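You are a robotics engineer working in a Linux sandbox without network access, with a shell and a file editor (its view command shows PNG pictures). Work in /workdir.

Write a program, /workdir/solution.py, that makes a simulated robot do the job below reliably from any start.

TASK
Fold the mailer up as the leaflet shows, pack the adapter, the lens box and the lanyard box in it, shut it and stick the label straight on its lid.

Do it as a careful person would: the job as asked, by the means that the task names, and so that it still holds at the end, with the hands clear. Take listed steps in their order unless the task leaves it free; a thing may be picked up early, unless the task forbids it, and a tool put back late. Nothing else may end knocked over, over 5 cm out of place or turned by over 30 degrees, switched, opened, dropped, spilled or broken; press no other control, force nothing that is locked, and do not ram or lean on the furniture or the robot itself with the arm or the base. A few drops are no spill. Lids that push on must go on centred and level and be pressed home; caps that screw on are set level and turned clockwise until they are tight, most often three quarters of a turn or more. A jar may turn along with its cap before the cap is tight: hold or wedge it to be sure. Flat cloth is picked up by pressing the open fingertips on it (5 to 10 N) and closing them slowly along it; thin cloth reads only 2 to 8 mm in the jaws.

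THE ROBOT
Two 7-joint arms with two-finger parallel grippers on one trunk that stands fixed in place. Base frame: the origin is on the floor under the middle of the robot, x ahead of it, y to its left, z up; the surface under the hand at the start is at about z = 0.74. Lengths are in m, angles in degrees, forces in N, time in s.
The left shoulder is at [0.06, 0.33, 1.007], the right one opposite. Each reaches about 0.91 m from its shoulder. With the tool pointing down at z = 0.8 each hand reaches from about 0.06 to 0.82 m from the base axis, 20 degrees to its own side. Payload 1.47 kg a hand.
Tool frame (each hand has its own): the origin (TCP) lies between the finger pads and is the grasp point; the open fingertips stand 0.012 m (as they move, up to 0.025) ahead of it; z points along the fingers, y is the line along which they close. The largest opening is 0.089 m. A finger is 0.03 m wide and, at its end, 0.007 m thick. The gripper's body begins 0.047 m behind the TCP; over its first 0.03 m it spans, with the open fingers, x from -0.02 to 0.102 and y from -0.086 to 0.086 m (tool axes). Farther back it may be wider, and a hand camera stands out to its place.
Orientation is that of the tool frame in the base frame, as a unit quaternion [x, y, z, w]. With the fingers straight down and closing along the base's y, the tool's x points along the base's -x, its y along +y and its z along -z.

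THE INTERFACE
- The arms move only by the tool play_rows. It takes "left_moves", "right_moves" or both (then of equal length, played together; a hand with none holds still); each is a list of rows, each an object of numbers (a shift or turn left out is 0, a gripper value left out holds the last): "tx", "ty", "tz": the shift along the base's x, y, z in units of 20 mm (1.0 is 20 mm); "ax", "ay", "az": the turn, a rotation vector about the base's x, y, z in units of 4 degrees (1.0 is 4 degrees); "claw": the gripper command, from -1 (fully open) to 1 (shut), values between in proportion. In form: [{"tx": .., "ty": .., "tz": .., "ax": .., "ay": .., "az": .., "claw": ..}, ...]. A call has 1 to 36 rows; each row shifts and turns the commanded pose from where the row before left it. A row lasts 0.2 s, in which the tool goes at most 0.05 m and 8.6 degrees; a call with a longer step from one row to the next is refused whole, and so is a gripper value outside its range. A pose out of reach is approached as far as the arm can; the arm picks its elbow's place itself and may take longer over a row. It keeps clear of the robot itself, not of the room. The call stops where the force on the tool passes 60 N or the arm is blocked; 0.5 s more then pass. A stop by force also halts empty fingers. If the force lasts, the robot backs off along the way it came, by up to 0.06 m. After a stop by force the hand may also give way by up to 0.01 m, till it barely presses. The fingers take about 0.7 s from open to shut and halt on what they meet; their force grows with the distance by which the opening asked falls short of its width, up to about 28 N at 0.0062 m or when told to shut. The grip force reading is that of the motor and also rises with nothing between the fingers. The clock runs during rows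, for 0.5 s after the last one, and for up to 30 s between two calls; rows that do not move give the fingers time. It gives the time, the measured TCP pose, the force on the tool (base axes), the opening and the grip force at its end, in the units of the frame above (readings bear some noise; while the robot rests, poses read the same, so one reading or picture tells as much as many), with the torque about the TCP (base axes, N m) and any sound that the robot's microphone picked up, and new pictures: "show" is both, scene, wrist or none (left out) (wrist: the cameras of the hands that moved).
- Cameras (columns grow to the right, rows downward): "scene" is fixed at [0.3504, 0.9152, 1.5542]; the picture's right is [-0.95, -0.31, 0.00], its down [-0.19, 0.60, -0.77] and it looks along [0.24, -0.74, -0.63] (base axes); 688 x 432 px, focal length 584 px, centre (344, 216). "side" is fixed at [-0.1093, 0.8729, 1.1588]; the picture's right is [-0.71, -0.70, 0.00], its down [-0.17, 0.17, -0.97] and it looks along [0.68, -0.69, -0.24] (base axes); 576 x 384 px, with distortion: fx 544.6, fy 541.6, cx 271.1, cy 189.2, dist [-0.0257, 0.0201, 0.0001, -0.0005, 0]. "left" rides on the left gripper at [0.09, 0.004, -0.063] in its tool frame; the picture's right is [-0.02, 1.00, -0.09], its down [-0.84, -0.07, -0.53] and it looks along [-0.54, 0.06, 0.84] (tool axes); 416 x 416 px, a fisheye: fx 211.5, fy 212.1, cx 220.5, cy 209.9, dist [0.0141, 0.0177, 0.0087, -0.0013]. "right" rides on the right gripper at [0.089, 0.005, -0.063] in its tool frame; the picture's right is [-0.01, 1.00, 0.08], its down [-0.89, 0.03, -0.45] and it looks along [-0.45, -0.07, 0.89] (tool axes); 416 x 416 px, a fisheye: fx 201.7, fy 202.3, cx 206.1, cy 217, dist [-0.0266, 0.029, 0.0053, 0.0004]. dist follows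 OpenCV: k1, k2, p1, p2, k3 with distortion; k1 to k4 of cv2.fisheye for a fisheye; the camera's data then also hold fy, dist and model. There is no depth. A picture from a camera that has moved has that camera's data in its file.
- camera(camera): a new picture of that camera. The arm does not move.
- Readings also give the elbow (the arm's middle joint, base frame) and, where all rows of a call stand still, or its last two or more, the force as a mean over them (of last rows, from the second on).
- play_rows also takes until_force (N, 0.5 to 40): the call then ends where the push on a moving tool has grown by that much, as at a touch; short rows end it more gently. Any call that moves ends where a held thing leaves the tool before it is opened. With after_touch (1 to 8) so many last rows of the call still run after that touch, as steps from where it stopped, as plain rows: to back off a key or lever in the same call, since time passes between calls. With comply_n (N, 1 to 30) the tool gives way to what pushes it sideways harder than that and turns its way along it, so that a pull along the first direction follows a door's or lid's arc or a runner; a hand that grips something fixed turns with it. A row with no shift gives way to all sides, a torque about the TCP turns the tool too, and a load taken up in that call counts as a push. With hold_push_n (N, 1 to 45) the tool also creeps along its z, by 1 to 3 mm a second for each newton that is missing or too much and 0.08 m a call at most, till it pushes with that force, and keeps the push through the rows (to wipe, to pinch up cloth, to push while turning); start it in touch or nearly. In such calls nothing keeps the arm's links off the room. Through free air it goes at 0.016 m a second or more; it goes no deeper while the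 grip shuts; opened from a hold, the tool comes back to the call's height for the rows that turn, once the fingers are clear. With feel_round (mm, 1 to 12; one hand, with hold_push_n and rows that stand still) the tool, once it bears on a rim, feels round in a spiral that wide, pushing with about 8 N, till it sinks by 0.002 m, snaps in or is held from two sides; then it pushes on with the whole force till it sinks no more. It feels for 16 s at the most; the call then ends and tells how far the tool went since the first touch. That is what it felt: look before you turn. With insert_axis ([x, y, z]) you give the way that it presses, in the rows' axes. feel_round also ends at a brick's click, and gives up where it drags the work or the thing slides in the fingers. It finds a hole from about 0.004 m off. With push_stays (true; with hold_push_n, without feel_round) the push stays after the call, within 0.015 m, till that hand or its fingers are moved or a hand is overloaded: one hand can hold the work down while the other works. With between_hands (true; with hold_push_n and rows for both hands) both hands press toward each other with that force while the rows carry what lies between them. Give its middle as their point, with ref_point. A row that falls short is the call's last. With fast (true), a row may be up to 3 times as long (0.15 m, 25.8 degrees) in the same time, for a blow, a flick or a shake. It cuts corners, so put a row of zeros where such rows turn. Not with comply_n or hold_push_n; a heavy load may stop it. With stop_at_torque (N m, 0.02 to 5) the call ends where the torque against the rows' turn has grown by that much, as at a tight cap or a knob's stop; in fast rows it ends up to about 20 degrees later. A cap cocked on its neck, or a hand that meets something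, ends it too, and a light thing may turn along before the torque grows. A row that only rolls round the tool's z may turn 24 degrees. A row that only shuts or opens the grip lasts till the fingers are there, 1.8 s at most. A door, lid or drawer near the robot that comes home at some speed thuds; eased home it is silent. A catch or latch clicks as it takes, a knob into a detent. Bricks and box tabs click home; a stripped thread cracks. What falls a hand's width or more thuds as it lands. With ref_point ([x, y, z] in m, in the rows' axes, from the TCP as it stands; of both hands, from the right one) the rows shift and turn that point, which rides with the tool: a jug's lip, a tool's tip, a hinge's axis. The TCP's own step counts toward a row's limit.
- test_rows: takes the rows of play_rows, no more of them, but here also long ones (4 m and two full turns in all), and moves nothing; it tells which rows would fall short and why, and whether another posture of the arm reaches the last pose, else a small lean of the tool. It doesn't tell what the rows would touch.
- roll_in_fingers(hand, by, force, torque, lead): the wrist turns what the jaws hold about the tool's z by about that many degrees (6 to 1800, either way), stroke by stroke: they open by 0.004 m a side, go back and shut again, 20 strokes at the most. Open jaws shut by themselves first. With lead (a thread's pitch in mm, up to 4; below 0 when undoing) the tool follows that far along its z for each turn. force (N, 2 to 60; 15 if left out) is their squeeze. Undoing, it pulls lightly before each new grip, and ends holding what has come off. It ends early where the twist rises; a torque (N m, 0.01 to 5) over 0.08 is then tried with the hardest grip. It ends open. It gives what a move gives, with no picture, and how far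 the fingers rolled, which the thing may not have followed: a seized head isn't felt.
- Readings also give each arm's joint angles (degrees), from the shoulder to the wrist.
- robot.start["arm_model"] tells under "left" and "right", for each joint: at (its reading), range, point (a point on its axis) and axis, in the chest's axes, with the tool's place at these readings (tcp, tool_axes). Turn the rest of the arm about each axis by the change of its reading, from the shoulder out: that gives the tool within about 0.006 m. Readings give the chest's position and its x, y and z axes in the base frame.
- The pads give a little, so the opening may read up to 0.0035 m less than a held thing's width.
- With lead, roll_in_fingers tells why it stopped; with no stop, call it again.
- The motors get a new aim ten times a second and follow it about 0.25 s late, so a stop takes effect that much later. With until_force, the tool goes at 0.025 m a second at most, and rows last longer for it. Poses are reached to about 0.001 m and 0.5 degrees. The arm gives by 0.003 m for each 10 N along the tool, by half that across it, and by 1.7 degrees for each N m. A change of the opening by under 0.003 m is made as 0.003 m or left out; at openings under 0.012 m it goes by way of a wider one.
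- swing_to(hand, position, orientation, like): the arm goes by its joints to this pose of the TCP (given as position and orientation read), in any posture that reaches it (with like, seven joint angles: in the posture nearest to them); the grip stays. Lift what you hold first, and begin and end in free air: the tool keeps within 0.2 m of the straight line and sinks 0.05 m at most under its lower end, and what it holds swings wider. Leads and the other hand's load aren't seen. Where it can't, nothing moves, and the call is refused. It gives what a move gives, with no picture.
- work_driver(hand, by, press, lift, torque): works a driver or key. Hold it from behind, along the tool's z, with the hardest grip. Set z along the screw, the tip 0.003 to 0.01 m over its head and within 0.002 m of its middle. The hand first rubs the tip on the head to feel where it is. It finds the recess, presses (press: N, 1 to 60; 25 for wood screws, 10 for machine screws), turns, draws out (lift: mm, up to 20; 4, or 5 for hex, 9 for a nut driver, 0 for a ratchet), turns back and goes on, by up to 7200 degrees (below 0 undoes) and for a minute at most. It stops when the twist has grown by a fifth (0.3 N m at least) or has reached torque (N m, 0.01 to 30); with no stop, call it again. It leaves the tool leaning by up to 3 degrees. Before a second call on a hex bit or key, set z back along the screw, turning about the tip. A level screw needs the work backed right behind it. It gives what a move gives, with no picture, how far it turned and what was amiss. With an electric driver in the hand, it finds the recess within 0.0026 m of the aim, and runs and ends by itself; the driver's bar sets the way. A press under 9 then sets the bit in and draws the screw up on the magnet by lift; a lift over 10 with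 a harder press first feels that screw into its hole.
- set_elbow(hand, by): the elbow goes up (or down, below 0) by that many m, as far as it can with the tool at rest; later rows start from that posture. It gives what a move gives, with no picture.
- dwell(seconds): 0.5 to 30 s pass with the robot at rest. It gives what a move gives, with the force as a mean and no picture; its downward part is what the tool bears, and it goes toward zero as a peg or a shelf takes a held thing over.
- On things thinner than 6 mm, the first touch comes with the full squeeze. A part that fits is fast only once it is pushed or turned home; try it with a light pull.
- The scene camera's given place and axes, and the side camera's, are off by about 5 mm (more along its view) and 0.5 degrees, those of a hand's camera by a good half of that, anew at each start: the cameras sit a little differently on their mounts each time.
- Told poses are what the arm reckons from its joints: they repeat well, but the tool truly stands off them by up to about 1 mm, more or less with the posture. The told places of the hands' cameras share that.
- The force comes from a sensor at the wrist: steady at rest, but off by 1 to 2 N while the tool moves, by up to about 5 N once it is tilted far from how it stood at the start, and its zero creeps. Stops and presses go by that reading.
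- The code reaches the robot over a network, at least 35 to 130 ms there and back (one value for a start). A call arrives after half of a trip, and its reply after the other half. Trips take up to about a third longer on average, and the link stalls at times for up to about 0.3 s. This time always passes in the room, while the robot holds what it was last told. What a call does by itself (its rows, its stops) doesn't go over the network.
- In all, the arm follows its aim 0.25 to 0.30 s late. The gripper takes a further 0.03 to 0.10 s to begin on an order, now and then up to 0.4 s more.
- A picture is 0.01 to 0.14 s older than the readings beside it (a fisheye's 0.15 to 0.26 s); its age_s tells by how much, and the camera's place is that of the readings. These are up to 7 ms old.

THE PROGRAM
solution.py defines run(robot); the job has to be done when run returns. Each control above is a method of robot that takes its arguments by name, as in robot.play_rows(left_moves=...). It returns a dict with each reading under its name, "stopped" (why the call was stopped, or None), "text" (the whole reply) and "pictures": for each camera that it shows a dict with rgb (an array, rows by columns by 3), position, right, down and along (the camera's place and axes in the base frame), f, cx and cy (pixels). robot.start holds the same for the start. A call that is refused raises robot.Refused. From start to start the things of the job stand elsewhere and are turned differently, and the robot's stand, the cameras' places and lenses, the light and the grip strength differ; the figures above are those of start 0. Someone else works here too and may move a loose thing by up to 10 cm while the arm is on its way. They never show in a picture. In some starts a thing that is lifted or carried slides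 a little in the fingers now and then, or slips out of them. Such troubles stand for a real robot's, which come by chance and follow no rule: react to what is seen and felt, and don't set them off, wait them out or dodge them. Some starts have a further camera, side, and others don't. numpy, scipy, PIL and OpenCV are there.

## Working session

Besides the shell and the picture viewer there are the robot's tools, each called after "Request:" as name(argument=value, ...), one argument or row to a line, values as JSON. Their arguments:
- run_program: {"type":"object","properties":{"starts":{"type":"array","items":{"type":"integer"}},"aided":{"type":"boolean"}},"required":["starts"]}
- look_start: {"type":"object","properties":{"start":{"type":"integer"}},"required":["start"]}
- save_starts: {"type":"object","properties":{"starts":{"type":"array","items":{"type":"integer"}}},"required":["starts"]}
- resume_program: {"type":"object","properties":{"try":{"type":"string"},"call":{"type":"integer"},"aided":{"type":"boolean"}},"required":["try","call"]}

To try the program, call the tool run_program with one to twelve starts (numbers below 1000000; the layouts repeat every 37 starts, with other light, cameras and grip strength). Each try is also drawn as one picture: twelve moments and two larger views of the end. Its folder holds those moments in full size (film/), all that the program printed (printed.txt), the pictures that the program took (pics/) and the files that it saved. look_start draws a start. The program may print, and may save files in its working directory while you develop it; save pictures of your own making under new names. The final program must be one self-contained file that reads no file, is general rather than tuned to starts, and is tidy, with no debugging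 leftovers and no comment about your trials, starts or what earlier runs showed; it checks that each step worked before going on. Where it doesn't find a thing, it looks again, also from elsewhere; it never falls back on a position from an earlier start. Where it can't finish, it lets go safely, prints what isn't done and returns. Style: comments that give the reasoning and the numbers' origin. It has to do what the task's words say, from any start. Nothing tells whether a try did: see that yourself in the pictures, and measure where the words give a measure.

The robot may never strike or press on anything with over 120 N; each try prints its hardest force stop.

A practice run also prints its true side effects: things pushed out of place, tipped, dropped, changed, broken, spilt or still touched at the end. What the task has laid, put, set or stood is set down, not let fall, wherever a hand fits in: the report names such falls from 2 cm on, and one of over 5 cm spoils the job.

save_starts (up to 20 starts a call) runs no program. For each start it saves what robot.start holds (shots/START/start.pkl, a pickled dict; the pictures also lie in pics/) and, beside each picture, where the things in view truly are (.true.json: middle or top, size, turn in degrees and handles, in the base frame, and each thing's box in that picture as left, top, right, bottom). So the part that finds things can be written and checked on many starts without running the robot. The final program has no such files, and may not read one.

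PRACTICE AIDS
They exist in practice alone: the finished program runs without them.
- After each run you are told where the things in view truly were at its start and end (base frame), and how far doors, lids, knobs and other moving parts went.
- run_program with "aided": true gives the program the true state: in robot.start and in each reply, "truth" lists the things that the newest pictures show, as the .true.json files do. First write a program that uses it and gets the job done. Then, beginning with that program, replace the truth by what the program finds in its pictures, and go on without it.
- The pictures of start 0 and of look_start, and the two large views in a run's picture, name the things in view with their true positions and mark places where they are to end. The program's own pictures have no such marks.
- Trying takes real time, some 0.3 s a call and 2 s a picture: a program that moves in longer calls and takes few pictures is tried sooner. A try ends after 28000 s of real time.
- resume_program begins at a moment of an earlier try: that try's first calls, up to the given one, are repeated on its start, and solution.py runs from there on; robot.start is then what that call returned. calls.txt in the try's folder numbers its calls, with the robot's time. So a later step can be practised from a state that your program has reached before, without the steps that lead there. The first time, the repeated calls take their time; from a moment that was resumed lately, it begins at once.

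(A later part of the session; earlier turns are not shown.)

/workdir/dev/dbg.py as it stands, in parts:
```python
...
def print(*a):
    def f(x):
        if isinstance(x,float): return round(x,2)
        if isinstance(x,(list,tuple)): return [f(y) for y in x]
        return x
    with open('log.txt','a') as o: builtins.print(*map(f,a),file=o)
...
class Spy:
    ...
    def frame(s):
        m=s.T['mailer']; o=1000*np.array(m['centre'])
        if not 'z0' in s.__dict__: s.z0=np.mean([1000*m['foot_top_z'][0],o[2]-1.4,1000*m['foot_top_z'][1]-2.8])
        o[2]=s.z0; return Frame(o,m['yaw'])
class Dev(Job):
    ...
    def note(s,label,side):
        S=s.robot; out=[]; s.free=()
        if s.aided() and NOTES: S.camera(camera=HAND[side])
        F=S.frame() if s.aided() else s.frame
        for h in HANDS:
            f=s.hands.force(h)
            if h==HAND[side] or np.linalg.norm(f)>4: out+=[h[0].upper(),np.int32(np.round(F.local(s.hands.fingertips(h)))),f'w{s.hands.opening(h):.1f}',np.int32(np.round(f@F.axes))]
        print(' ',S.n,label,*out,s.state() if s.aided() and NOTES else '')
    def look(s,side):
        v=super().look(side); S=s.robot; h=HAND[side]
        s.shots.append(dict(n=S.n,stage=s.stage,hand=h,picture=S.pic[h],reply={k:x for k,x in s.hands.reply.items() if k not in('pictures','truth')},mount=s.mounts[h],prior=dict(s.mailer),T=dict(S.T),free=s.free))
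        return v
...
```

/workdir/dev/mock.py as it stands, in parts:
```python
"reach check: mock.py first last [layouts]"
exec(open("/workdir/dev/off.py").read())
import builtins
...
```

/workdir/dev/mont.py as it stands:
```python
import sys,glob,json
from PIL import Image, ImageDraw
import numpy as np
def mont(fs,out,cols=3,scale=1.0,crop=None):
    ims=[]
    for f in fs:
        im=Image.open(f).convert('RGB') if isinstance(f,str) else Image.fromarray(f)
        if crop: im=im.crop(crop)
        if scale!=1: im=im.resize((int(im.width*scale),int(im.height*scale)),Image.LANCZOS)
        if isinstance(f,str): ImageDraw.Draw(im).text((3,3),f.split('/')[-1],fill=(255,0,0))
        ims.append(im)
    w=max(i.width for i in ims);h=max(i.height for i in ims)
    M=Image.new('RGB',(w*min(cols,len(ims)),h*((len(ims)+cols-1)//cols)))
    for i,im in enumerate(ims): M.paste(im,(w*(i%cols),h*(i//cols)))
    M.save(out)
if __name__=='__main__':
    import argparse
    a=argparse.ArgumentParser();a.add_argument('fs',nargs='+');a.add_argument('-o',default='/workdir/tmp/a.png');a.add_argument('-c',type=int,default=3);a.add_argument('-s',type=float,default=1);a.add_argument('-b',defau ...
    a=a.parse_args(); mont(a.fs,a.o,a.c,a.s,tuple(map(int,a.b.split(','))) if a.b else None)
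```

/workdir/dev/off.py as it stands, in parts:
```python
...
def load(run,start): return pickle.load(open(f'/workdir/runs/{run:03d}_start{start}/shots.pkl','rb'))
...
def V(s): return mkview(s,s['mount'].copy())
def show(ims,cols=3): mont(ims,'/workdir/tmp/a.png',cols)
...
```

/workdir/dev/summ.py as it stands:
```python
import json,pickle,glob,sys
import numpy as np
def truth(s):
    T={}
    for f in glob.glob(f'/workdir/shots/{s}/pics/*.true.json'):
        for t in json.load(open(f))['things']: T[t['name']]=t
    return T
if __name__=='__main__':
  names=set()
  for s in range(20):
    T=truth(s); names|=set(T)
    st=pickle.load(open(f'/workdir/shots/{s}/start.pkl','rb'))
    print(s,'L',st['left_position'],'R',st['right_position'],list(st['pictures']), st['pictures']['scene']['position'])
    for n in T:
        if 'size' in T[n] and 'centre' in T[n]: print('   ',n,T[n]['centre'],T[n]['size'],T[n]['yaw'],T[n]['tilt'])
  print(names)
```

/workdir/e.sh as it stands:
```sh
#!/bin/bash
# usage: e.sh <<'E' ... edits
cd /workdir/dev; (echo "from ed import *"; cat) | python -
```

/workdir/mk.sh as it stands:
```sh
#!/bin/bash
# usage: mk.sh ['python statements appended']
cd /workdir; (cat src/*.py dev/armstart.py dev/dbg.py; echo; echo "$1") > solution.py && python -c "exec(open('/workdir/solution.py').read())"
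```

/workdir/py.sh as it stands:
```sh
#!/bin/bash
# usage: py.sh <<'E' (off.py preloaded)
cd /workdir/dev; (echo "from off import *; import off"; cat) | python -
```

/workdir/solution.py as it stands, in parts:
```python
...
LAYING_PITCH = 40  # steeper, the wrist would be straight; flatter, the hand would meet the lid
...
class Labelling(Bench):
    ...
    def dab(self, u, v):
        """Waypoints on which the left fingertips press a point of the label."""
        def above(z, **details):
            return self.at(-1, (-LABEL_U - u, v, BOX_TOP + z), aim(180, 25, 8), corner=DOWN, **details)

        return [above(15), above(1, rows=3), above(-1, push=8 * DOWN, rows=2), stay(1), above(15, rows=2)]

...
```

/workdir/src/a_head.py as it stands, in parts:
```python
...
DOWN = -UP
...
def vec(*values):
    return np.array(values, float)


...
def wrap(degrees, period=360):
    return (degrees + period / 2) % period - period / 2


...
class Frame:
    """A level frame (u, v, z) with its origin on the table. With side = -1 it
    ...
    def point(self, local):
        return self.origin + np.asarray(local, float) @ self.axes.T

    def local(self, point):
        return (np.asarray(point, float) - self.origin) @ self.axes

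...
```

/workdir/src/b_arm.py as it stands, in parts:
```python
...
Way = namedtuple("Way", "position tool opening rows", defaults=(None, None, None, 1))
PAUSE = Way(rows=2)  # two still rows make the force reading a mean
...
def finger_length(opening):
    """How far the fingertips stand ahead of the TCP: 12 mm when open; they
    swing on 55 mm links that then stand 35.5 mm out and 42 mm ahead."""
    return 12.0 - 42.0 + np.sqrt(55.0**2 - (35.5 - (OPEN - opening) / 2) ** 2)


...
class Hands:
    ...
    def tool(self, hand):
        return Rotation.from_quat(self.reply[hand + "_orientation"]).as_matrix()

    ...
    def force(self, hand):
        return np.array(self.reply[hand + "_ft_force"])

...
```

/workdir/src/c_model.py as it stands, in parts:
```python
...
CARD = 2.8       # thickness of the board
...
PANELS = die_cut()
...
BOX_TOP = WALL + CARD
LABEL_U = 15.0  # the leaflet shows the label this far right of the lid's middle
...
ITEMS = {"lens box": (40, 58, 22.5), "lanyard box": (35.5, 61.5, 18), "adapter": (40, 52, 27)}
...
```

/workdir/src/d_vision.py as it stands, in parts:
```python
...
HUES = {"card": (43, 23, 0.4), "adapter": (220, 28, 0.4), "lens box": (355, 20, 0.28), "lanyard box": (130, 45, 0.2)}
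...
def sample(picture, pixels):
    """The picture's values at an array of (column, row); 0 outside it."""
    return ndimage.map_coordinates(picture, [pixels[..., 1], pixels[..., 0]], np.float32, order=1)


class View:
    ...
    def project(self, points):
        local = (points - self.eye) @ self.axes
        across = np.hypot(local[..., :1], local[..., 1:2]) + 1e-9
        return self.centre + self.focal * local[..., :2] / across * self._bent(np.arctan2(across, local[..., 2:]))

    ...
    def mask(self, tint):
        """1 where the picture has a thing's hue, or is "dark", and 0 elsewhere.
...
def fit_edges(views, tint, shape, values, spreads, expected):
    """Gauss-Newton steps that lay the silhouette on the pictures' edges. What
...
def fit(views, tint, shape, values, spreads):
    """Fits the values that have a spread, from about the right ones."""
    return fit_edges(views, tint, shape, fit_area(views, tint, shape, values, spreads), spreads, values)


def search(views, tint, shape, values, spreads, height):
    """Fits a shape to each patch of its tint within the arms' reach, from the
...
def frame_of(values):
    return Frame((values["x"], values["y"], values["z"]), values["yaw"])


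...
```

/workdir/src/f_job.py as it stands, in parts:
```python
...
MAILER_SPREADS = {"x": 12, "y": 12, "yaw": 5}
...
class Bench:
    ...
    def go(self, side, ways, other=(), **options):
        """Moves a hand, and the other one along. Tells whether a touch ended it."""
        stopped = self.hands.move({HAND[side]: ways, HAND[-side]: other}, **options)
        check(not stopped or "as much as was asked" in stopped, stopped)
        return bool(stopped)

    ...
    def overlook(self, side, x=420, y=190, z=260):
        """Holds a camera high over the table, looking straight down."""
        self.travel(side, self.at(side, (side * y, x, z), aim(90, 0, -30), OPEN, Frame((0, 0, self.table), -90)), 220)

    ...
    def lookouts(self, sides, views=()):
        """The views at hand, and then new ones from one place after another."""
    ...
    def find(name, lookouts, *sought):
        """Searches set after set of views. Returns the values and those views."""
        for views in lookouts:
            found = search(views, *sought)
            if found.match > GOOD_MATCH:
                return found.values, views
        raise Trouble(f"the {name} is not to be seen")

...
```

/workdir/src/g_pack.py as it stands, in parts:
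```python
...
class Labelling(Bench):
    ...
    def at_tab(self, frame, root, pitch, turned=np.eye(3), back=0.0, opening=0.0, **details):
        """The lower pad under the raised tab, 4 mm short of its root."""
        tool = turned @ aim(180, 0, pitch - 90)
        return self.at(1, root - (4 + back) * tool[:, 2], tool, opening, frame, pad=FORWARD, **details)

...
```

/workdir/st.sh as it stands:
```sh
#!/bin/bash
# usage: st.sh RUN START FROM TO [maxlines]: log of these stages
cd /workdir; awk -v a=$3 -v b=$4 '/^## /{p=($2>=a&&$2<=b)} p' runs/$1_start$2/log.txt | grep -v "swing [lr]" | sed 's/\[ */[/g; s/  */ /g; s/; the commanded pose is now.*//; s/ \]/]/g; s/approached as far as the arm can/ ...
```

View /workdir/tmp/a.png

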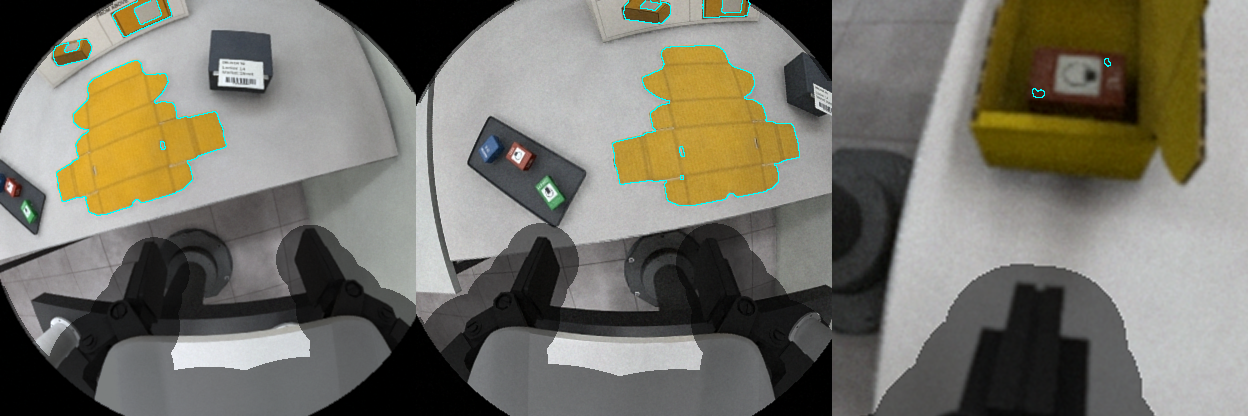

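```bash
cd /workdir && sed -n 215,232p src/d_vision.py; ./py.sh <<'E'
S=load(89,43); views=[V(S[0]),V(S[1])]
vals={'z':740.,**dict.fromkeys(PANELS,0.0)}; sp={**MAILER_SPREADS,'z':8}
f=search(views,'card',mailer_shape,vals,sp,CARD); print(f.match,f.values and {k:f.values[k] for k in sp})
f=fit(views,'card',mailer_shape,{**vals,'x':548,'y':8,'yaw':-80},sp); print(f.match,{k:f.values[k] for k in sp})
for v in views:
    f=fit([v],'card',mailer_shape,{**vals,'x':548,'y':8,'yaw':-80},sp); print(f.match,{k:f.values[k] for k in sp})
# hues of things across all runs
import os
for d in sorted(glob.glob('/workdir/runs/08[09]_start*')):
    if not os.path.exists(d+'/shots.pkl'): continue
    S=pickle.load(open(d+'/shots.pkl','rb')); out=[]
    for hand,stages in (('left',(7,)),('right',(10,7))):
        c=[s for s in S if s['stage']==stages[0] and s['hand']==hand] or [s for s in S if s['stage']==stages[-1] and s['hand']==hand]
        if not c: continue
        s=c[0 if hand=='left' else -1]; v=V(s); hsv=cv2.cvtColor(cv2.GaussianBlur(v.colours,(0,0),0.7),cv2.COLOR_RGB2HSV)
        for n in (*ITEMS,'mailer') if hand=='right' else ITEMS:
            t=s['T'][n]; F=Frame([*(1000*np.array(t['centre'][:2])),1000*t['foot_top_z'][1] if n!='mailer' else 1000*t['centre'][2]+45],t['yaw'])
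            P=F.point([(a,b,0) for a in np.linspace(-15,15,9) for b in np.linspace(-23,23,13)] if n!='mailer' else [(a,45,0) for a in range(-80,80,4)]+[(-85,b,0) for b in range(-40,40,4)])
            px=np.clip(np.int32(v.project(P)+0.5),0,415); h=hsv[px[:,1],px[:,0]]; h=h[h[:,1]>np.percentile(h[:,1],50 if n!='mailer' else 0)]
            out.append(f"{n[:3]} {np.median(wrap(h[:,0]) if n=='lens box' else h[:,0]):.0f}/{np.median(h[:,1]):.2f}/{np.median(h[:,1]*h[:,2]):.2f}".replace('0.','.')+(f" p5 {np.percentile(h[:,0],5):.0f}" if n=='mailer' else ''))
        out.append('|')
    print(d[-11:].split('start')[1],*out)
E
```

```text
        for place in view.patches(tint, z):
            if place[0] < 300 or np.hypot(*place[:2]) > 1100:
                continue
            starts = sorted((laid_on(view, place, yaw) for yaw in range(-180, 180, 15)),
                            key=partial(cover, [view], tint, shape))
            start = max((fit_area(views, tint, shape, each, placing) for each in starts[-5:]),
                        key=partial(cover, views, tint, shape))
            found = fit_edges(views, tint, shape, start, spreads, start)
            if found.match > best.match and in_sight(view, found.values) > 0.6:
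                best = found
            if best.match > SURE_MATCH:
                return best
    return best


# Shapes give, for a set of values and a view, the outlines that `draw` takes.

def dotted(corners, gap=5.0):
0.48085758039816234 {'x': 548.023650622052, 'y': 11.016926999798647, 'yaw': -78.65780815389284, 'z': 733.5227816580409}
0.5975422427035331 {'x': 543.3367838610335, 'y': 12.02408136809333, 'yaw': -79.58717482812129, 'z': 726.1074298679189}
0.9969512195121951 {'x': 551.7087988477484, 'y': 11.478634981516453, 'yaw': -79.79657525969283, 'z': 732.6746988010862}
1.0 {'x': 543.171722478235, 'y': 11.419919029939056, 'yaw': -79.87716347848604, 'z': 723.4993323388272}
11 len -8/.44/.42 lan 121/.37/.32 ada 219/.46/.42 | len 2/.34/.25 lan 116/.24/.15 ada 222/.30/.24 mai 39/.71/.42 p5 37 |
14 len -5/.41/.40 lan 130/.31/.31 ada 219/.62/.55 | len 4/.60/.32 lan 114/.41/.22 ada 218/.60/.39 mai 38/.76/.51 p5 37 |
15 len -4/.36/.33 lan 130/.27/.27 ada 220/.63/.69 | len -1/.45/.20 lan 109/.34/.13 ada 219/.52/.35 mai 34/.67/.26 p5 33 |
17 len 7/.49/.38 lan 142/.36/.28 ada 214/.62/.47 | len 10/.59/.30 lan 129/.40/.16 ada 214/.50/.30 mai 37/.81/.34 p5 35 |
22 len 6/.45/.34 lan 135/.33/.25 ada 223/.59/.47 | len 19/.61/.26 lan 102/.50/.13 ada 218/.50/.20 mai 40/.92/.34 p5 37 |
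24 len 4/.37/.26 lan 136/.34/.21 ada 217/.59/.43 | len 14/.61/.20 lan 129/.37/.11 ada 219/.63/.25 mai 49/.78/.32 p5 46 |
25 len 6/.43/.38 lan 136/.26/.25 ada 223/.63/.63 | len 38/.68/.59 lan 120/.29/.14 ada 223/.47/.38 mai 37/.67/.40 p5 35 |
31 len -7/.52/.35 lan 132/.33/.26 ada 221/.53/.38 | len -3/.55/.24 lan 114/.39/.13 ada 219/.53/.23 mai 46/.67/.30 p5 44 |
35 len -4/.40/.27 lan 128/.35/.22 ada 218/.52/.35 | len 26/.53/.22 lan 117/.35/.10 ada 221/.45/.22 mai 46/.76/.31 p5 45 |
7 len -10/.39/.26 lan 124/.37/.23 ada 218/.50/.35 | len -2/.45/.23 lan 116/.35/.13 ada 218/.45/.27 mai 44/.68/.41 p5 42 |
14 len -5/.41/.41 lan 130/.30/.31 ada 219/.61/.55 | len 3/.55/.31 lan 113/.40/.21 ada 218/.60/.37 mai 38/.79/.57 p5 37 |
38 len -10/.38/.32 lan 128/.25/.23 ada 221/.46/.46 | len -7/.49/.21 lan 114/.40/.17 ada 217/.59/.26 mai 38/.67/.31 p5 37 |
39 len 3/.41/.36 lan 133/.35/.30 ada 222/.52/.48 | len 7/.57/.31 lan 120/.40/.19 ada 219/.57/.32 mai 44/.71/.37 p5 42 |
41 len 6/.54/.44 lan 136/.29/.28 ada 218/.57/.52 | len 7/.56/.32 lan 117/.37/.18 ada 216/.60/.39 mai 39/.70/.37 p5 37 |
42 len -8/.34/.30 lan 128/.32/.28 ada 224/.50/.47 | len -6/.56/.26 lan 110/.43/.20 ada 221/.56/.37 mai 35/.80/.49 p5 33 |
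43
47 len 12/.39/.27 lan 141/.35/.24 ada 219/.50/.34 | len 17/.56/.23 lan 141/.29/.18 ada 219/.47/.33 mai 48/.88/.36 p5 40 |
49 len -14/.36/.35 lan 125/.36/.32 ada 222/.50/.57 | len -5/.47/.25 lan 121/.36/.19 ada 224/.52/.39 mai 48/.69/.36 p5 46 |
50 len 3/.36/.29 lan 137/.29/.25 ada 223/.59/.47 | len 4/.50/.23 lan 120/.36/.16 ada 220/.50/.22 mai 38/.65/.25 p5 35 |
53 len -8/.48/.35 lan 120/.33/.26 ada 225/.51/.44 | len -5/.54/.22 lan 106/.47/.19 ada 220/.52/.27 mai 45/.71/.34 p5 43 |
7 len -10/.40/.26 lan 124/.36/.23 ada 217/.50/.35 | len -6/.40/.20 lan 118/.28/.12 ada 218/.39/.24 mai 43/.70/.36 p5 41 |
```

```bash
cd /workdir && ./e.sh <<'E'
sub('f','''        self.mailer, views = self.find("blank", self.lookouts((1, -1)), "card", mailer_shape,
                                       {**self.mailer, **dict.fromkeys(PANELS, 0.0)}, spreads, CARD)
''','''        views = next(self.lookouts(1)) + next(self.lookouts(-1))
        # The two cameras disagree until they are calibrated, so each searches by itself.
        self.mailer, _ = self.find("blank", chain([views[:1]], self.lookouts(-1, views[1:]), self.lookouts(1)), "card",
                                   mailer_shape, {**self.mailer, **dict.fromkeys(PANELS, 0.0)}, spreads, CARD)
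''','''    def lookouts(self, sides, views=()):''','''    def lookouts(self, side, views=()):''','''            for side in sides:
                self.overlook(side, *place)
            yield [self.look(side) for side in sides]
''','''            self.overlook(side, *place)
            yield [self.look(side)]
''','self.lookouts([side], views)','self.lookouts(side, views)','self.lookouts([1], views[::2])','self.lookouts(1, views[::2])','self.lookouts([-1], views)','self.lookouts(-1, views)',
'''        start = {**self.mailer, **dict.fromkeys(mounts, 0.0)}
        values, match = fit_edges(views, "card", shape, start, {**spreads, **mounts}, start)
''','''        values = start = {**self.mailer, **dict.fromkeys(mounts, 0.0)}
        for _ in range(2):
            values, match = fit_edges(views, "card", shape, values, {**spreads, **mounts}, start)
''')
sub('g','self.lookouts([-1], views)','self.lookouts(-1, views)','self.lookouts([1], [self.look(1)])','self.lookouts(1, [self.look(1)])')
sub('a','from itertools import product','from itertools import chain, product')
E
cat > dev/ib.py <<'E'
exec(open('/workdir/dev/off.py').read())
import os
res={}
for d in sorted(glob.glob('/workdir/runs/08[0-9]_start*')+glob.glob('/workdir/runs/09*_start*')):
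    if not os.path.exists(d+'/shots.pkl'): continue
    for s in pickle.load(open(d+'/shots.pkl','rb')):
        if s['hand']!='right' or not 7<=s['stage']<=10 or 'mailer' not in s['T'] or (s['stage']>7 and s['n']%3): continue
        F=frame_of(s['prior']); v=V(s)
        spots=np.array(list(product(range(-80,81,2),range(-44,45,2),[CARD+22])))
        p=F.local(1000*np.array(s['T']['lens box']['centre'])); inside=bool(abs(p[0])<90 and p[2]<30)
        for lim in (15,22,25,28):
            HUES['lens box']=((lim-28)/2,(lim+28)/2,0.28); v._masks={}
            r=4*np.sum(sample(v.mask('lens box'),v.project(F.point(spots)))>0.5)/40/58
            res.setdefault((lim,inside),[]).append((round(float(r),2),d[-11:].replace('start','')[-6:]))
for k,r in sorted(res.items()): r.sort(); print(k,len(r),r[:3],r[-3:])
E
python dev/ib.py
```

```text
(15, False) 23 [(0.0, '/080_7'), (0.0, '/089_7'), (0.0, '080_11')] [(0.0, '089_49'), (0.0, '089_50'), (0.0, '089_53')]
(15, True) 58 [(0.02, '089_47'), (0.04, '089_47'), (0.11, '089_47')] [(1.15, '089_38'), (1.17, '089_38'), (1.19, '089_38')]
(22, False) 23 [(0.0, '/080_7'), (0.0, '/089_7'), (0.0, '080_11')] [(0.0, '089_49'), (0.0, '089_50'), (0.0, '089_53')]
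(22, True) 58 [(0.53, '080_25'), (0.67, '080_35'), (0.72, '080_22')] [(1.27, '089_53'), (1.33, '080_22'), (1.42, '089_38')]
(25, False) 23 [(0.0, '/080_7'), (0.0, '/089_7'), (0.0, '080_11')] [(0.0, '089_49'), (0.0, '089_50'), (0.0, '089_53')]
(25, True) 58 [(0.59, '080_25'), (0.7, '080_35'), (0.76, '080_22')] [(1.34, '/089_7'), (1.37, '080_22'), (1.51, '089_38')]
(28, False) 23 [(0.0, '/080_7'), (0.0, '/089_7'), (0.0, '080_11')] [(0.03, '089_50'), (0.04, '080_22'), (0.23, '080_15')]
(28, True) 58 [(0.62, '080_25'), (0.76, '080_35'), (0.78, '080_31')] [(1.66, '080_17'), (1.78, '080_15'), (2.0, '089_42')]
```

```bash
cd /workdir && ./st.sh 089 42 15 16 200 | grep -v "left the tool"| head -18 | cut -c1-190;  grep -A14 "^## 15" runs/089_start46/log.txt | cut -c1-200
```

```text
## 15 lay the label on the lid call 436 t=818
pitch 35
 445 under R [417 54 73] w25.1 [0 1 1] d[0.8 -0.1 0.3] t0 lab[378 55 76]y14t0
 447 pinched R [417 50 80] w0.4 [0 0 1] d[0.8 -0.1 0.3] t0 lab[378 55 81]y14t0
 452 lifted R [417 51 92] w0.4 [0 1 1] d[0.8 -0.1 0.3] t0 lab[378 56 87]y13t17
 457 loc l m0.92/213 mv [0 0 0] d[0.9 -0.3 0.3] t0 lab[376 66 143]y17t40
 463 over L [-75 55 136] w0.0 [0 0 0] d[0.9 -0.3 0.3] t0 lab[15 9 91]y4t45
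label -0.79 2.55 0.88 0.97
 467 laid L [-75 56 136] w0.0 [0 0 0] d[1. 0.7 0.3] t0 lab[15 3 65]y0t2
 469 tacked L [11 7 67] w0.0 [1 1 6] R [52 -13 64] w0.4 [-1 1 4] d[1. 0.7 0.3] t0 lab[15 3 65]y0t2
## 16 press the label on straight call 471 t=884
 479 end L [-95 60 135] w0.0 [0 0 0] d[-13.3 13.5 6.3] t0 lab[438 -2 199]y-89t90
label 16.35 -74.1 -0.34 0.48
TROUBLE Trouble('the label is not on the lid')
 482 fail L [-95 60 135] w0.0 [1 0 0] d[-13.3 13.5 6.3] t0 lab[438 -2 199]y-89t90
 483 fail R [482 5 241] w88.9 [-1 1 1] d[-13.3 13.5 6.3] t0 lab[438 -2 199]y-89t90
 498 end L [-95 60 136] w0.0 [1 0 0] d[-13.3 13.5 6.3] t0 lab[438 -2 199]y-89t90
label 0.0 0.0 0.0 0.0
## 15 lay the label on the lid call 564 t=1064
pitch 25
  [569] play_rows: ["right hand out of reach, approached as far as the arm can: row 24 (row 24: the arm would meet the robot's body; short by 0.001 m and 5.0 degrees)"]
  [570] play_rows: ["right hand out of reach, approached as far as the arm can: row 1 (row 1: the arm would meet the robot's body; short by 0.001 m and 6.0 degrees)"]
  [571] play_rows: ["right hand out of reach, approached as far as the arm can: row 1 (row 1: the arm would meet the robot's body; short by 0.001 m and 6.0 degrees)"]
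  [572] play_rows: ["right hand out of reach, approached as far as the arm can: row 1 (row 1: the arm would meet the robot's body; short by 0.001 m and 6.0 degrees)"]
  [573] play_rows: ["right hand out of reach, approached as far as the arm can: row 1 (row 1: the arm would meet the robot's body; short by 0.001 m and 6.0 degrees)"]
  [574] play_rows: ["right hand out of reach, approached as far as the arm can: row 1 (row 1: the arm would meet the robot's body; short by 0.001 m and 6.0 degrees)"]
  [575] play_rows: ["right hand out of reach, approached as far as the arm can: row 1 (row 1: the arm would meet the robot's body; short by 0.001 m and 6.0 degrees)"]
  [576] play_rows: ["right hand out of reach, approached as far as the arm can: row 1 (row 1: the arm would meet the robot's body; short by 0.001 m and 6.0 degrees)"]
  [577] play_rows: ["right hand out of reach, approached as far as the arm can: row 1 (row 1: the arm would meet the robot's body; short by 0.001 m and 6.0 degrees)"]
  [578] play_rows: ["right hand out of reach, approached as far as the arm can: row 1 (row 1: the arm would meet the robot's body; short by 0.001 m and 6.0 degrees)"]
  [579] play_rows: ["right hand out of reach, approached as far as the arm can: row 1 (row 1: the arm would meet the robot's body; short by 0.001 m and 6.0 degrees)"]
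  [580] play_rows: ["right hand out of reach, approached as far as the arm can: row 1 (row 1: the arm would meet the robot's body; short by 0.001 m and 6.0 degrees)"]
  [581] play_rows: ["right hand out of reach, approached as far as the arm can: row 1 (row 1: the arm would meet the robot's body; short by 0.001 m and 6.0 degrees)"]
```

```bash
cd /workdir && ./e.sh <<'E'
sub('d','"lens box": (355, 20, 0.28)','"lens box": (358, 26, 0.28)')
E
grep -A14 "tacked" runs/089_start42/log.txt | head -5| cut -c1-200; for s in 39 41 49 53 14; do grep -E "laid|tacked| end |^label" runs/089_start$s/log.txt | tail -4 | cut -c1-140;  grep -A2 "tacked" runs/089_start$s/log.txt | grep STOP; done; ./py.sh <<'E'
S=[s for s in load(89,42) if s['stage']>=15]; print([(s['n'],s['hand']) for s in S])
print({k:v for k,v in S[-1]['T']['label'].items()})
import os; print(sorted(os.listdir('/workdir/runs/089_start42/pics'))[-24::2])
E
```

```text
  469 tacked L [11  7 67] w0.0 [1 1 6] R [ 52 -13  64] w0.4 [-1  1  4] d[1.  0.7 0.3] t0  lab[15  3 65]y0t2
## 16 press the label on straight call 471 t=884
  [473] swing right [ 27 -38 -39 152 -34  32  13] [-10 -30   0 154  11  27 -20]
  479 end L [-95  60 135] w0.0 [0 0 0] d[-13.3  13.5   6.3] t0  lab[438  -2 199]y-89t90
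label 16.35 -74.1 -0.34 0.48
  459 laid L [-74  54 136] w0.0 [ 0 -1  0] d[ 1.1 -1.2  0. ] t0  lab[16 -1 67]y-1t3
  461 tacked L [12  5 66] w0.0 [ 0 -2  7] d[ 1.1 -0.2  0. ] t0  lab[16  0 67]y-1t2
  471 end L [-73  58 135] w0.0 [ 0 -1  0] d[2.  2.8 0. ] t0  lab[16 -1 59]y-1t3
label 1.0 0.03 -0.69 0.96
  505 laid L [-77  54 134] w0.0 [-1  1 -2] d[1.1 0.3 0.4] t0  lab[13  0 66]y0t2
  507 tacked L [11  6 64] w0.0 [-1  1  5] R [ 51 -13  63] w0.4 [ 1 -1  5] d[1.1 0.3 0.4] t0  lab[13  0 65]y0t4
  517 end L [-75  55 132] w0.0 [-1  1 -1] d[1.1 0.3 0.4] t0  lab[14  0 59]y0t3
label -1.01 1.7 -0.33 0.96
  586 laid L [-73  57 136] w0.0 [ 0  0 -1] R [ 46 -17  64] w0.4 [-2  2  4] d[ 0.5 -0.1 -0.1] t0  lab[16  1 65]y-1t3
  588 tacked L [13  8 66] w0.0 [1 0 5] R [ 47 -17  64] w0.4 [-2  1  4] d[ 0.5 -0.1 -0.1] t0  lab[17  1 65]y-1t3
  598 end L [-73  58 135] w0.0 [ 0  1 -1] d[ 0.5 -0.1 -0.1] t0  lab[17 -1 60]y-1t3
label 0.54 -0.12 -0.92 0.96
  480 laid L [-78  56 135] w0.0 [1 1 0] d[ 0.2  0.7 -0. ] t0  lab[17  2 65]y0t0
  482 tacked L [ 9  6 66] w0.0 [0 0 7] d[ 0.2  0.7 -0. ] t0  lab[17  2 64]y0t3
  492 end L [-76  57 135] w0.0 [1 1 0] d[ 0.2  0.7 -0. ] t0  lab[17  2 59]y0t3
label 0.92 2.12 -0.16 0.96
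  519 laid L [-74  57 133] w0.0 [0 0 0] d[ 1.  -1.3 -0.4] t0  lab[18  1 64]y-1t3
  521 tacked L [11  5 66] w0.0 [ 0 -1 10] d[ 1.  -1.3 -0.4] t0  lab[18  1 64]y-1t3
  531 end L [-73  58 133] w0.0 [0 1 0] d[3.3 3.2 0.6] t0  lab[18  0 59]y-1t3
label 0.74 0.2 -1.08 0.97
[(440, 'right'), (457, 'left'), (465, 'left'), (481, 'left'), (500, 'left'), (519, 'left')]
{'name': 'label', 'centre': [0.464, -0.356, 0.93], 'size': [0.08, 0.06, 0.0], 'yaw': 180.0, 'tilt': 90, 'foot_top_z': [0.88, 0.98]}
['537_right.json', '553_left.json', '555_left.json', '556_left.json', '557_right.json', '573_left.json', '575_left.json', '576_left.json', '577_right.json', '586_left.json', '587_right.json', '588_left.json']
```

```bash
cd /workdir && ls runs/089_start42/pics/*.png | tail -22 | xargs -n1 basename | tr '\n' ' '; sed -n '468,474p' runs/089_start42/calls.txt | cut -c1-160; ./py.sh <<'E'
fs=sorted(glob.glob('/workdir/runs/089_start42/pics/*.png'))
L=[f for f in fs if 'left' in f]; R=[f for f in fs if 'right' in f]
rd=lambda f:cv2.imread(f)[:,:,::-1].copy()
print(L[-12:],R[-4:])
show([cv2.resize(rd(L[-13])[40:280,90:330],(416,416)),cv2.resize(rd(L[-12])[40:280,90:330],(416,416)),rd(R[-4])],3)
E
```

```text
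500_right.png 505_right.png 510_left.png 517_left.png 519_left.png 521_left.png 523_left.png 533_left.png 535_left.png 536_left.png 537_right.png 553_left.png 555_left.png 556_left.png 557_right.png 573_left.png 575_left.png 576_left.png 577_right.png 586_left.png 587_right.png 588_left.png 468 879.7 s play_rows
469 879.7 s camera
470 882.7 s play_rows
471 883.9 s play_rows
472 887.9 s play_rows
473 889.7 s swing_to
474 890.6 s play_rows
['/workdir/runs/089_start42/pics/523_left.png', '/workdir/runs/089_start42/pics/533_left.png', '/workdir/runs/089_start42/pics/535_left.png', '/workdir/runs/089_start42/pics/536_left.png', '/workdir/runs/089_start42/pics/553_left.png', '/workdir/runs/089_start42/pics/555_left.png', '/workdir/runs/089_start42/pics/556_left.png', '/workdir/runs/089_start42/pics/573_left.png', '/workdir/runs/089_start42/pics/575_left.png', '/workdir/runs/089_start42/pics/576_left.png', '/workdir/runs/089_start42/pics/586_left.png', '/workdir/runs/089_start42/pics/588_left.png'] ['/workdir/runs/089_start42/pics/537_right.png', '/workdir/runs/089_start42/pics/557_right.png', '/workdir/runs/089_start42/pics/577_right.png', '/workdir/runs/089_start42/pics/587_right.png']
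```

View /workdir/tmp/a.png

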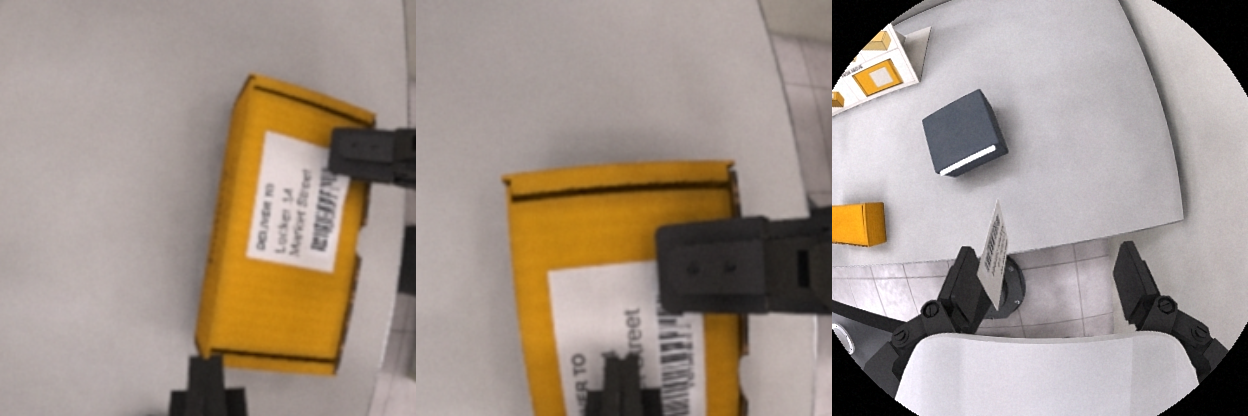

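```bash
cd /workdir; cat > dev/xl.py <<'E'
FIRST=17;LOAD="/workdir/runs/089_start42/state16.pkl";PATCH=lambda J:None
def EXTRA(J):
    J.stage=15
    *down,up=J.dab(-18,12)
    J.go(-1,down); J.note('tacked',-1)
    w=J.hands.command['right']; z=w.tool[:,2]; y=w.tool[:,1]*np.sign(w.tool[2,1])
    p=w.position+6*y+z*(finger_length(0)-finger_length(12))
    J.go(1,[Way(p,opening=12,rows=2),PAUSE]); J.note('open',1)
    for b in (2,4,6,8,11,15,20,30):
        J.go(1,[Way(p-b*z),PAUSE]); print(J.hands.force('right')@J.frame.axes); J.note(f'b{b}',-1)
E
./mk.sh "$(cat dev/xl.py)"; cat dev/poses.py | head -20
```

```text
"work poses of all layouts -> tmp/poses.pkl"
from p1 import *
out={}
for s in range(37):
    try: T,M,tray,feeder,label,im=layout(s)
    except KeyError as e: print(s,e); continue
    g=np.median(im[150:200,150:280].reshape(-1,3)[np.ptp(im[150:200,150:280].reshape(-1,3),axis=1)<50],axis=0)
    h=cv2.cvtColor(np.float32(im/g),cv2.COLOR_RGB2HSV); m=np.uint8((abs(h[...,0]-43)<23)&(h[...,1]>0.4)&(h[...,2]>.3)); b=np.zeros_like(m)
    for p in PANELS.values(): cv2.fillPoly(b,[px(M.point(p.outline))],1)
    m[cv2.dilate(b,square(11))>0]=0; m[160:]=0; q=np.argwhere(cv2.medianBlur(m,3)); q=np.stack([1100-3*q[:,0],650-3*q[:,1]],-1)
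    leaf=[np.vstack([q+35*vec(cos(a),sin(a)) for a in range(0,360,45)])] if len(q) else []
    P=Floorplan(tray,[feeder,label]+leaf,np.vstack([tray,feeder,M.point(BLANK*0.9)]),{-1:vec(60,330),1:vec(60,-330)})
    a=np.argmin(P.work_cost(FLAT_WORK)+0.01*P.work_cost(BOX_WORK)); F=P.frame(a,M.origin[2]); B=P.box_place(F); b=np.argmin(P.distance(B))
    rooms=lambda W,n:[int(P.room(d,w).flat[n]) for d,w in((P.low,W[0]),(P.tall,W[1]),(P.table,BASE))]
    out[s]=(values_of(F),values_of(B),T); print(s,F.origin[:2],F.yaw,rooms(FLAT_WORK,a),B.origin[:2],B.yaw,rooms(BOX_WORK,b))
pickle.dump(out,open('/workdir/tmp/poses.pkl','wb'))
```

Request:
resume_program(
  try="089_start42",
  call=467,
  aided=true,
)

```text
start 42: the program ran to its end; ended at 892 s after 20 calls; force stops 0; side effects: wo label is still touched; wo box lid is still touched; picture: runs/090_start42/film.png
truly, at the start (base frame, m): mailer middle [0.529, 0.039, 0.733], turned -74.0 degrees; adapter middle [0.61, 0.472, 0.75], turned 124.0 degrees; mailer inside top [0.533, 0.04, 0.734], turned -74.0 degrees; lens box middle [0.58, 0.397, 0.746], turned 5.0 degrees; lanyard box middle [0.527, 0.328, 0.745], turned 60.0 degrees; label middle [0.576, -0.276, 0.807], turned -71.0 degrees; mailer right front ear middle [0.487, -0.087, 0.733], turned to -0.0 degrees (shut 90.0, open 0.0); mailer front wall middle [0.456, 0.019, 0.733], turned to 0.0 degrees (shut 90.0, open 0.0); mailer right outer wall middle [0.561, -0.079, 0.733], turned to -0.0 degrees (shut 90.0, open 0.0); mailer right wall top middle [0.57, -0.111, 0.733], turned to -0.0 degrees (shut 90.0, open 0.0); mailer right inner wall middle [0.579, -0.141, 0.733], turned to -0.0 degrees (shut 90.0, open 0.0); mailer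 right back ear middle [0.629, -0.047, 0.733], turned to 0.0 degrees (shut 90.0, open 0.0); mailer back wall middle [0.602, 0.059, 0.733], turned to -0.0 degrees (shut 90.0, open 0.0); mailer left front ear middle [0.428, 0.125, 0.733], turned to -0.0 degrees (shut 90.0, open 0.0); label feeder middle [0.626, -0.259, 0.769], turned -71.0 degrees; mailer left outer wall middle [0.496, 0.157, 0.733], turned to -0.0 degrees (shut 90.0, open 0.0)
truly, at the end (base frame, m): mailer middle [0.487, 0.096, 0.733], turned -85.0 degrees; adapter middle [0.49, 0.099, 0.748], turned -85.0 degrees; mailer inside top [0.491, 0.096, 0.734], turned -85.0 degrees; lens box middle [0.495, 0.047, 0.745], turned 96.0 degrees; lanyard box middle [0.484, 0.146, 0.743], turned -85.0 degrees; label middle [0.49, 0.081, 0.791], turned -85.0 degrees; mailer lid middle [0.487, 0.096, 0.789], turned to 91.5 degrees (shut 90.0, open 0.0); mailer back wall middle [0.533, 0.1, 0.762], turned to 91.3 degrees (shut 90.0, open 0.0); mailer right wall top middle [0.496, 0.006, 0.791], turned to 94.0 degrees (shut 90.0, open 0.0); mailer tuck flap middle [0.443, 0.092, 0.761], turned to 88.0 degrees (shut 90.0, open 0.0); mailer front wall middle [0.44, 0.091, 0.762], turned to 89.1 degrees (shut 90.0, open 0.0); mailer right front ear middle [0.469, 0.003, 0.761], turned to 89.4 degrees (shut 90.0, open 0.0); mailer right lid wing middle [0.496, 0.015, 0.768], turned to 92.8 degrees (shut 90.0, open 0.0); mailer right inner wall middle [0.495, 0.01, 0.762], turned to 85.2 degrees (shut 90.0, open 0.0); mailer left wall top middle [0.479, 0.186, 0.791], turned to 94.4 degrees (shut 90.0, open 0.0); mailer left lid wing middle [0.481, 0.177, 0.768], turned to 92.6 degrees (shut 90.0, open 0.0)
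truly, parts that move: mailer right front ear turns from 90 (shut) to 0 (open) degrees: -0 at the start, -45.2 to 150.9 on the way, 89.4 at the end; mailer front wall turns from 90 (shut) to 0 (open) degrees: 0 at the start, 0 to 151.3 on the way, 89.1 at the end; mailer right outer wall turns from 90 (shut) to 0 (open) degrees: -0 at the start, -2.4 to 90.4 on the way, 89.5 at the end; mailer right wall top turns from 90 (shut) to 0 (open) degrees: -0 at the start, -1.6 to 99.1 on the way, 94 at the end; mailer right inner wall turns from 90 (shut) to 0 (open) degrees: -0 at the start, -2.8 to 104.3 on the way, 85.2 at the end; mailer right back ear turns from 90 (shut) to 0 (open) degrees: 0 at the start, -27.8 to 151.3 on the way, 89.4 at the end; mailer back wall turns from 90 (shut) to 0 (open) degrees: -0 at the start, -0 to 148.4 on the way, 91.3 at the end; mailer left front ear turns from 90 (shut) to 0 (open) degrees: -0 at the start, -45.2 to 149.3 on the way, 89.4 at the end
```

```bash
cd /workdir && cut -c1-170 runs/090_start42/log.txt
```

```text
  473 tacked L [11  6 67] w0.0 [-1 -1  7] R [ 52 -13  63] w0.4 [-1  1  4] d[1.  0.7 0.3] t0  lab[15  3 65]y0t2
  475 open L [11  6 66] w0.0 [-1 -1  7] R [52 -9 68] w11.0 [-2  0  4] d[1.  0.7 0.3] t0  lab[15  3 66]y0t3
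[-0.4  1.   2.3]
  477 b2 L [11  6 66] w0.0 [-1 -1  7] d[1.  0.7 0.3] t0  lab[15  3 65]y0t3
[-0.6  1.   1. ]
  479 b4 L [11  6 66] w0.0 [-1 -1  7] d[1.  0.7 0.3] t0  lab[15  3 65]y0t3
[-0.6  1.1  0.9]
  481 b6 L [11  6 66] w0.0 [-1 -1  7] d[1.  0.7 0.3] t0  lab[15  3 65]y0t3
[-0.8  1.2  1.1]
  483 b8 L [11  6 66] w0.0 [-1 -1  7] d[1.  0.7 0.3] t0  lab[15  3 65]y0t3
[-0.4  0.7  1. ]
  485 b11 L [11  6 66] w0.0 [-1 -1  7] d[1.  0.7 0.3] t0  lab[15  3 65]y0t3
[-0.8  0.7  1. ]
  487 b15 L [11  6 66] w0.0 [-1 -1  7] d[1.  0.7 0.3] t0  lab[15  2 60]y0t3
[-0.7  0.9  1.2]
  489 b20 L [11  6 66] w0.0 [-1 -1  7] d[1.  0.7 0.3] t0  lab[15  2 60]y0t3
[-0.7  1.1  1.2]
  491 b30 L [11  6 66] w0.0 [-1 -1  7] d[1.  0.7 0.3] t0  lab[15  2 60]y0t3
DONE 891.4 36.7
```

```bash
cd /workdir && cat > dev/xl.py <<'E'
FIRST=17;LOAD="/workdir/runs/089_start42/state16.pkl";PATCH=lambda J:None
def EXTRA(J):
    J.stage=15
    def jaws(slope, lift=0.0, **details):
        return J.at_tab(J.frame, vec(LABEL_U+35,-10,BOX_TOP+lift), LAYING_PITCH, **details)
    J.hands.command['right']=jaws(0,push=3*DOWN)
    *down,up=J.dab(-18,12)
    J.go(-1,down); J.note('tacked',-1)
    J.go(1, [jaws(0, 1, opening=12, rows=2), jaws(0, 1, back=35, opening=12, rows=4), jaws(0, 40, back=80, opening=12)]); print(J.hands.reply['text'][-300:]); J.note('back',-1)
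    J.go(-1,[up]); J.note('up',-1)
E
./mk.sh "$(cat dev/xl.py)"
```

```text
(no output)
```

Request:
resume_program(
  try="089_start42",
  call=467,
  aided=true,
)

```text
start 42: the program ran to its end; ended at 884 s after 6 calls; force stops 0; side effects: the hand isn't clear of wo label; picture: runs/091_start42/film.png
truly, at the start (base frame, m): mailer middle [0.529, 0.039, 0.733], turned -74.0 degrees; adapter middle [0.61, 0.472, 0.75], turned 124.0 degrees; mailer inside top [0.533, 0.04, 0.734], turned -74.0 degrees; lens box middle [0.58, 0.397, 0.746], turned 5.0 degrees; lanyard box middle [0.527, 0.328, 0.745], turned 60.0 degrees; label middle [0.576, -0.276, 0.807], turned -71.0 degrees; mailer right front ear middle [0.487, -0.087, 0.733], turned to -0.0 degrees (shut 90.0, open 0.0); mailer front wall middle [0.456, 0.019, 0.733], turned to 0.0 degrees (shut 90.0, open 0.0); mailer right outer wall middle [0.561, -0.079, 0.733], turned to -0.0 degrees (shut 90.0, open 0.0); mailer right wall top middle [0.57, -0.111, 0.733], turned to -0.0 degrees (shut 90.0, open 0.0); mailer right inner wall middle [0.579, -0.141, 0.733], turned to -0.0 degrees (shut 90.0, open 0.0); mailer right back ear middle [0.629, -0.047, 0.733], turned to 0.0 degrees (shut 90.0, open 0.0); mailer back wall middle [0.602, 0.059, 0.733], turned to -0.0 degrees (shut 90.0, open 0.0); mailer left front ear middle [0.428, 0.125, 0.733], turned to -0.0 degrees (shut 90.0, open 0.0); label feeder middle [0.626, -0.259, 0.769], turned -71.0 degrees; mailer left outer wall middle [0.496, 0.157, 0.733], turned to -0.0 degrees (shut 90.0, open 0.0)
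truly, at the end (base frame, m): mailer middle [0.487, 0.095, 0.733], turned -85.0 degrees; label middle [0.49, 0.08, 0.791], turned -85.0 degrees; mailer lid middle [0.487, 0.095, 0.789], turned to 91.5 degrees (shut 90.0, open 0.0); mailer back wall middle [0.532, 0.1, 0.762], turned to 91.3 degrees (shut 90.0, open 0.0); mailer tuck flap middle [0.443, 0.091, 0.761], turned to 88.1 degrees (shut 90.0, open 0.0); mailer front wall middle [0.44, 0.091, 0.762], turned to 89.1 degrees (shut 90.0, open 0.0); mailer left wall top middle [0.478, 0.185, 0.791], turned to 94.4 degrees (shut 90.0, open 0.0); mailer right wall top middle [0.495, 0.005, 0.791], turned to 94.0 degrees (shut 90.0, open 0.0); mailer right lid wing middle [0.496, 0.015, 0.768], turned to 92.8 degrees (shut 90.0, open 0.0); mailer left lid wing middle [0.481, 0.176, 0.768], turned to 92.6 degrees (shut 90.0, open 0.0); mailer left inner wall middle [0.479, 0.181, 0.762], turned to 84.9 degrees (shut 90.0, open 0.0); mailer right inner wall middle [0.495, 0.009, 0.762], turned to 85.2 degrees (shut 90.0, open 0.0); mailer left outer wall middle [0.478, 0.188, 0.762], turned to 89.5 degrees (shut 90.0, open 0.0); mailer right outer wall middle [0.496, 0.002, 0.762], turned to 89.5 degrees (shut 90.0, open 0.0); picking tray middle [0.582, 0.411, 0.737], turned 139.0 degrees; label feeder middle [0.626, -0.259, 0.769], turned -71.0 degrees
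truly, parts that move: mailer right front ear turns from 90 (shut) to 0 (open) degrees: -0 at the start, -0 to -0 on the way, -0 at the end; mailer front wall turns from 90 (shut) to 0 (open) degrees: 0 at the start, 0 to 89.1 on the way, 89.1 at the end; mailer right outer wall turns from 90 (shut) to 0 (open) degrees: -0 at the start, -0 to 89.5 on the way, 89.5 at the end; mailer right wall top turns from 90 (shut) to 0 (open) degrees: -0 at the start, -0 to 94 on the way, 94 at the end; mailer right inner wall turns from 90 (shut) to 0 (open) degrees: -0 at the start, -0 to 85.2 on the way, 85.2 at the end; mailer right back ear turns from 90 (shut) to 0 (open) degrees: 0 at the start, 0 to 0 on the way, 0 at the end; mailer back wall turns from 90 (shut) to 0 (open) degrees: -0 at the start, -0 to 91.3 on the way, 91.3 at the end; mailer left front ear turns from 90 (shut) to 0 (open) degrees: -0 at the start, -0 to 89.4 on the way, 89.4 at the end
```

```bash
cd /workdir && grep -v "^right_\|^chest\|^left_" runs/091_start42/log.txt | cut -c1-170
```

```text
  473 tacked L [12  6 67] w0.0 [1 1 6] R [ 52 -13  63] w0.4 [-1  1  4] d[1.  0.7 0.3] t0  lab[15  3 65]y0t2
ght_grasp_force: 0.1
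right joints allow a turn about the tool's z of: [140.0, -200.0]
  475 back L [11  6 66] w0.0 [1 0 6] d[0.  0.8 0.3] t0  lab[14  2 62]y0t7
  477 up L [10  7 83] w0.0 [1 0 0] d[0.  0.8 0.3] t0  lab[15  2 60]y0t3
DONE 883.8 18.14
```

```bash
cd /workdir && cat > dev/xl.py <<'E'
FIRST=17;LOAD="/workdir/runs/089_start42/state16.pkl";PATCH=lambda J:None
def EXTRA(J):
    J.stage=15
    def jaws(slope, lift=0.0, **details):
        return J.at_tab(J.frame, vec(LABEL_U+35,-10,BOX_TOP+lift), LAYING_PITCH, **details)
    J.go(1,[jaws(0,1,opening=12,rows=2),PAUSE]); J.note('open',-1)
    for b in (4,8,15,25):
        J.go(1,[jaws(0,1,back=b,opening=12),PAUSE]); print(J.hands.force('right')@J.frame.axes); J.note(f'b{b}',-1)
E
./mk.sh "$(cat dev/xl.py)"; sed -n '466,470p' runs/089_start42/calls.txt; tail -8 runs/091_start42/calls.txt; ls runs/089_start42/film
```

```text
466 876.2 s play_rows
467 876.2 s camera
468 879.7 s play_rows
469 879.7 s camera
470 882.7 s play_rows
466 876.2 s play_rows
467 876.2 s camera
468 879.7 s play_rows
469 879.7 s camera
470 882.7 s play_rows
471 882.8 s camera
472 883.8 s play_rows
473 883.9 s camera
00_0s.png
01_37s.png
02_71s.png
03_112s.png
04_160s.png
05_230s.png
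06_325s.png
07_451s.png
08_622s.png
09_733s.png
10_864s.png
11_984s.png
```

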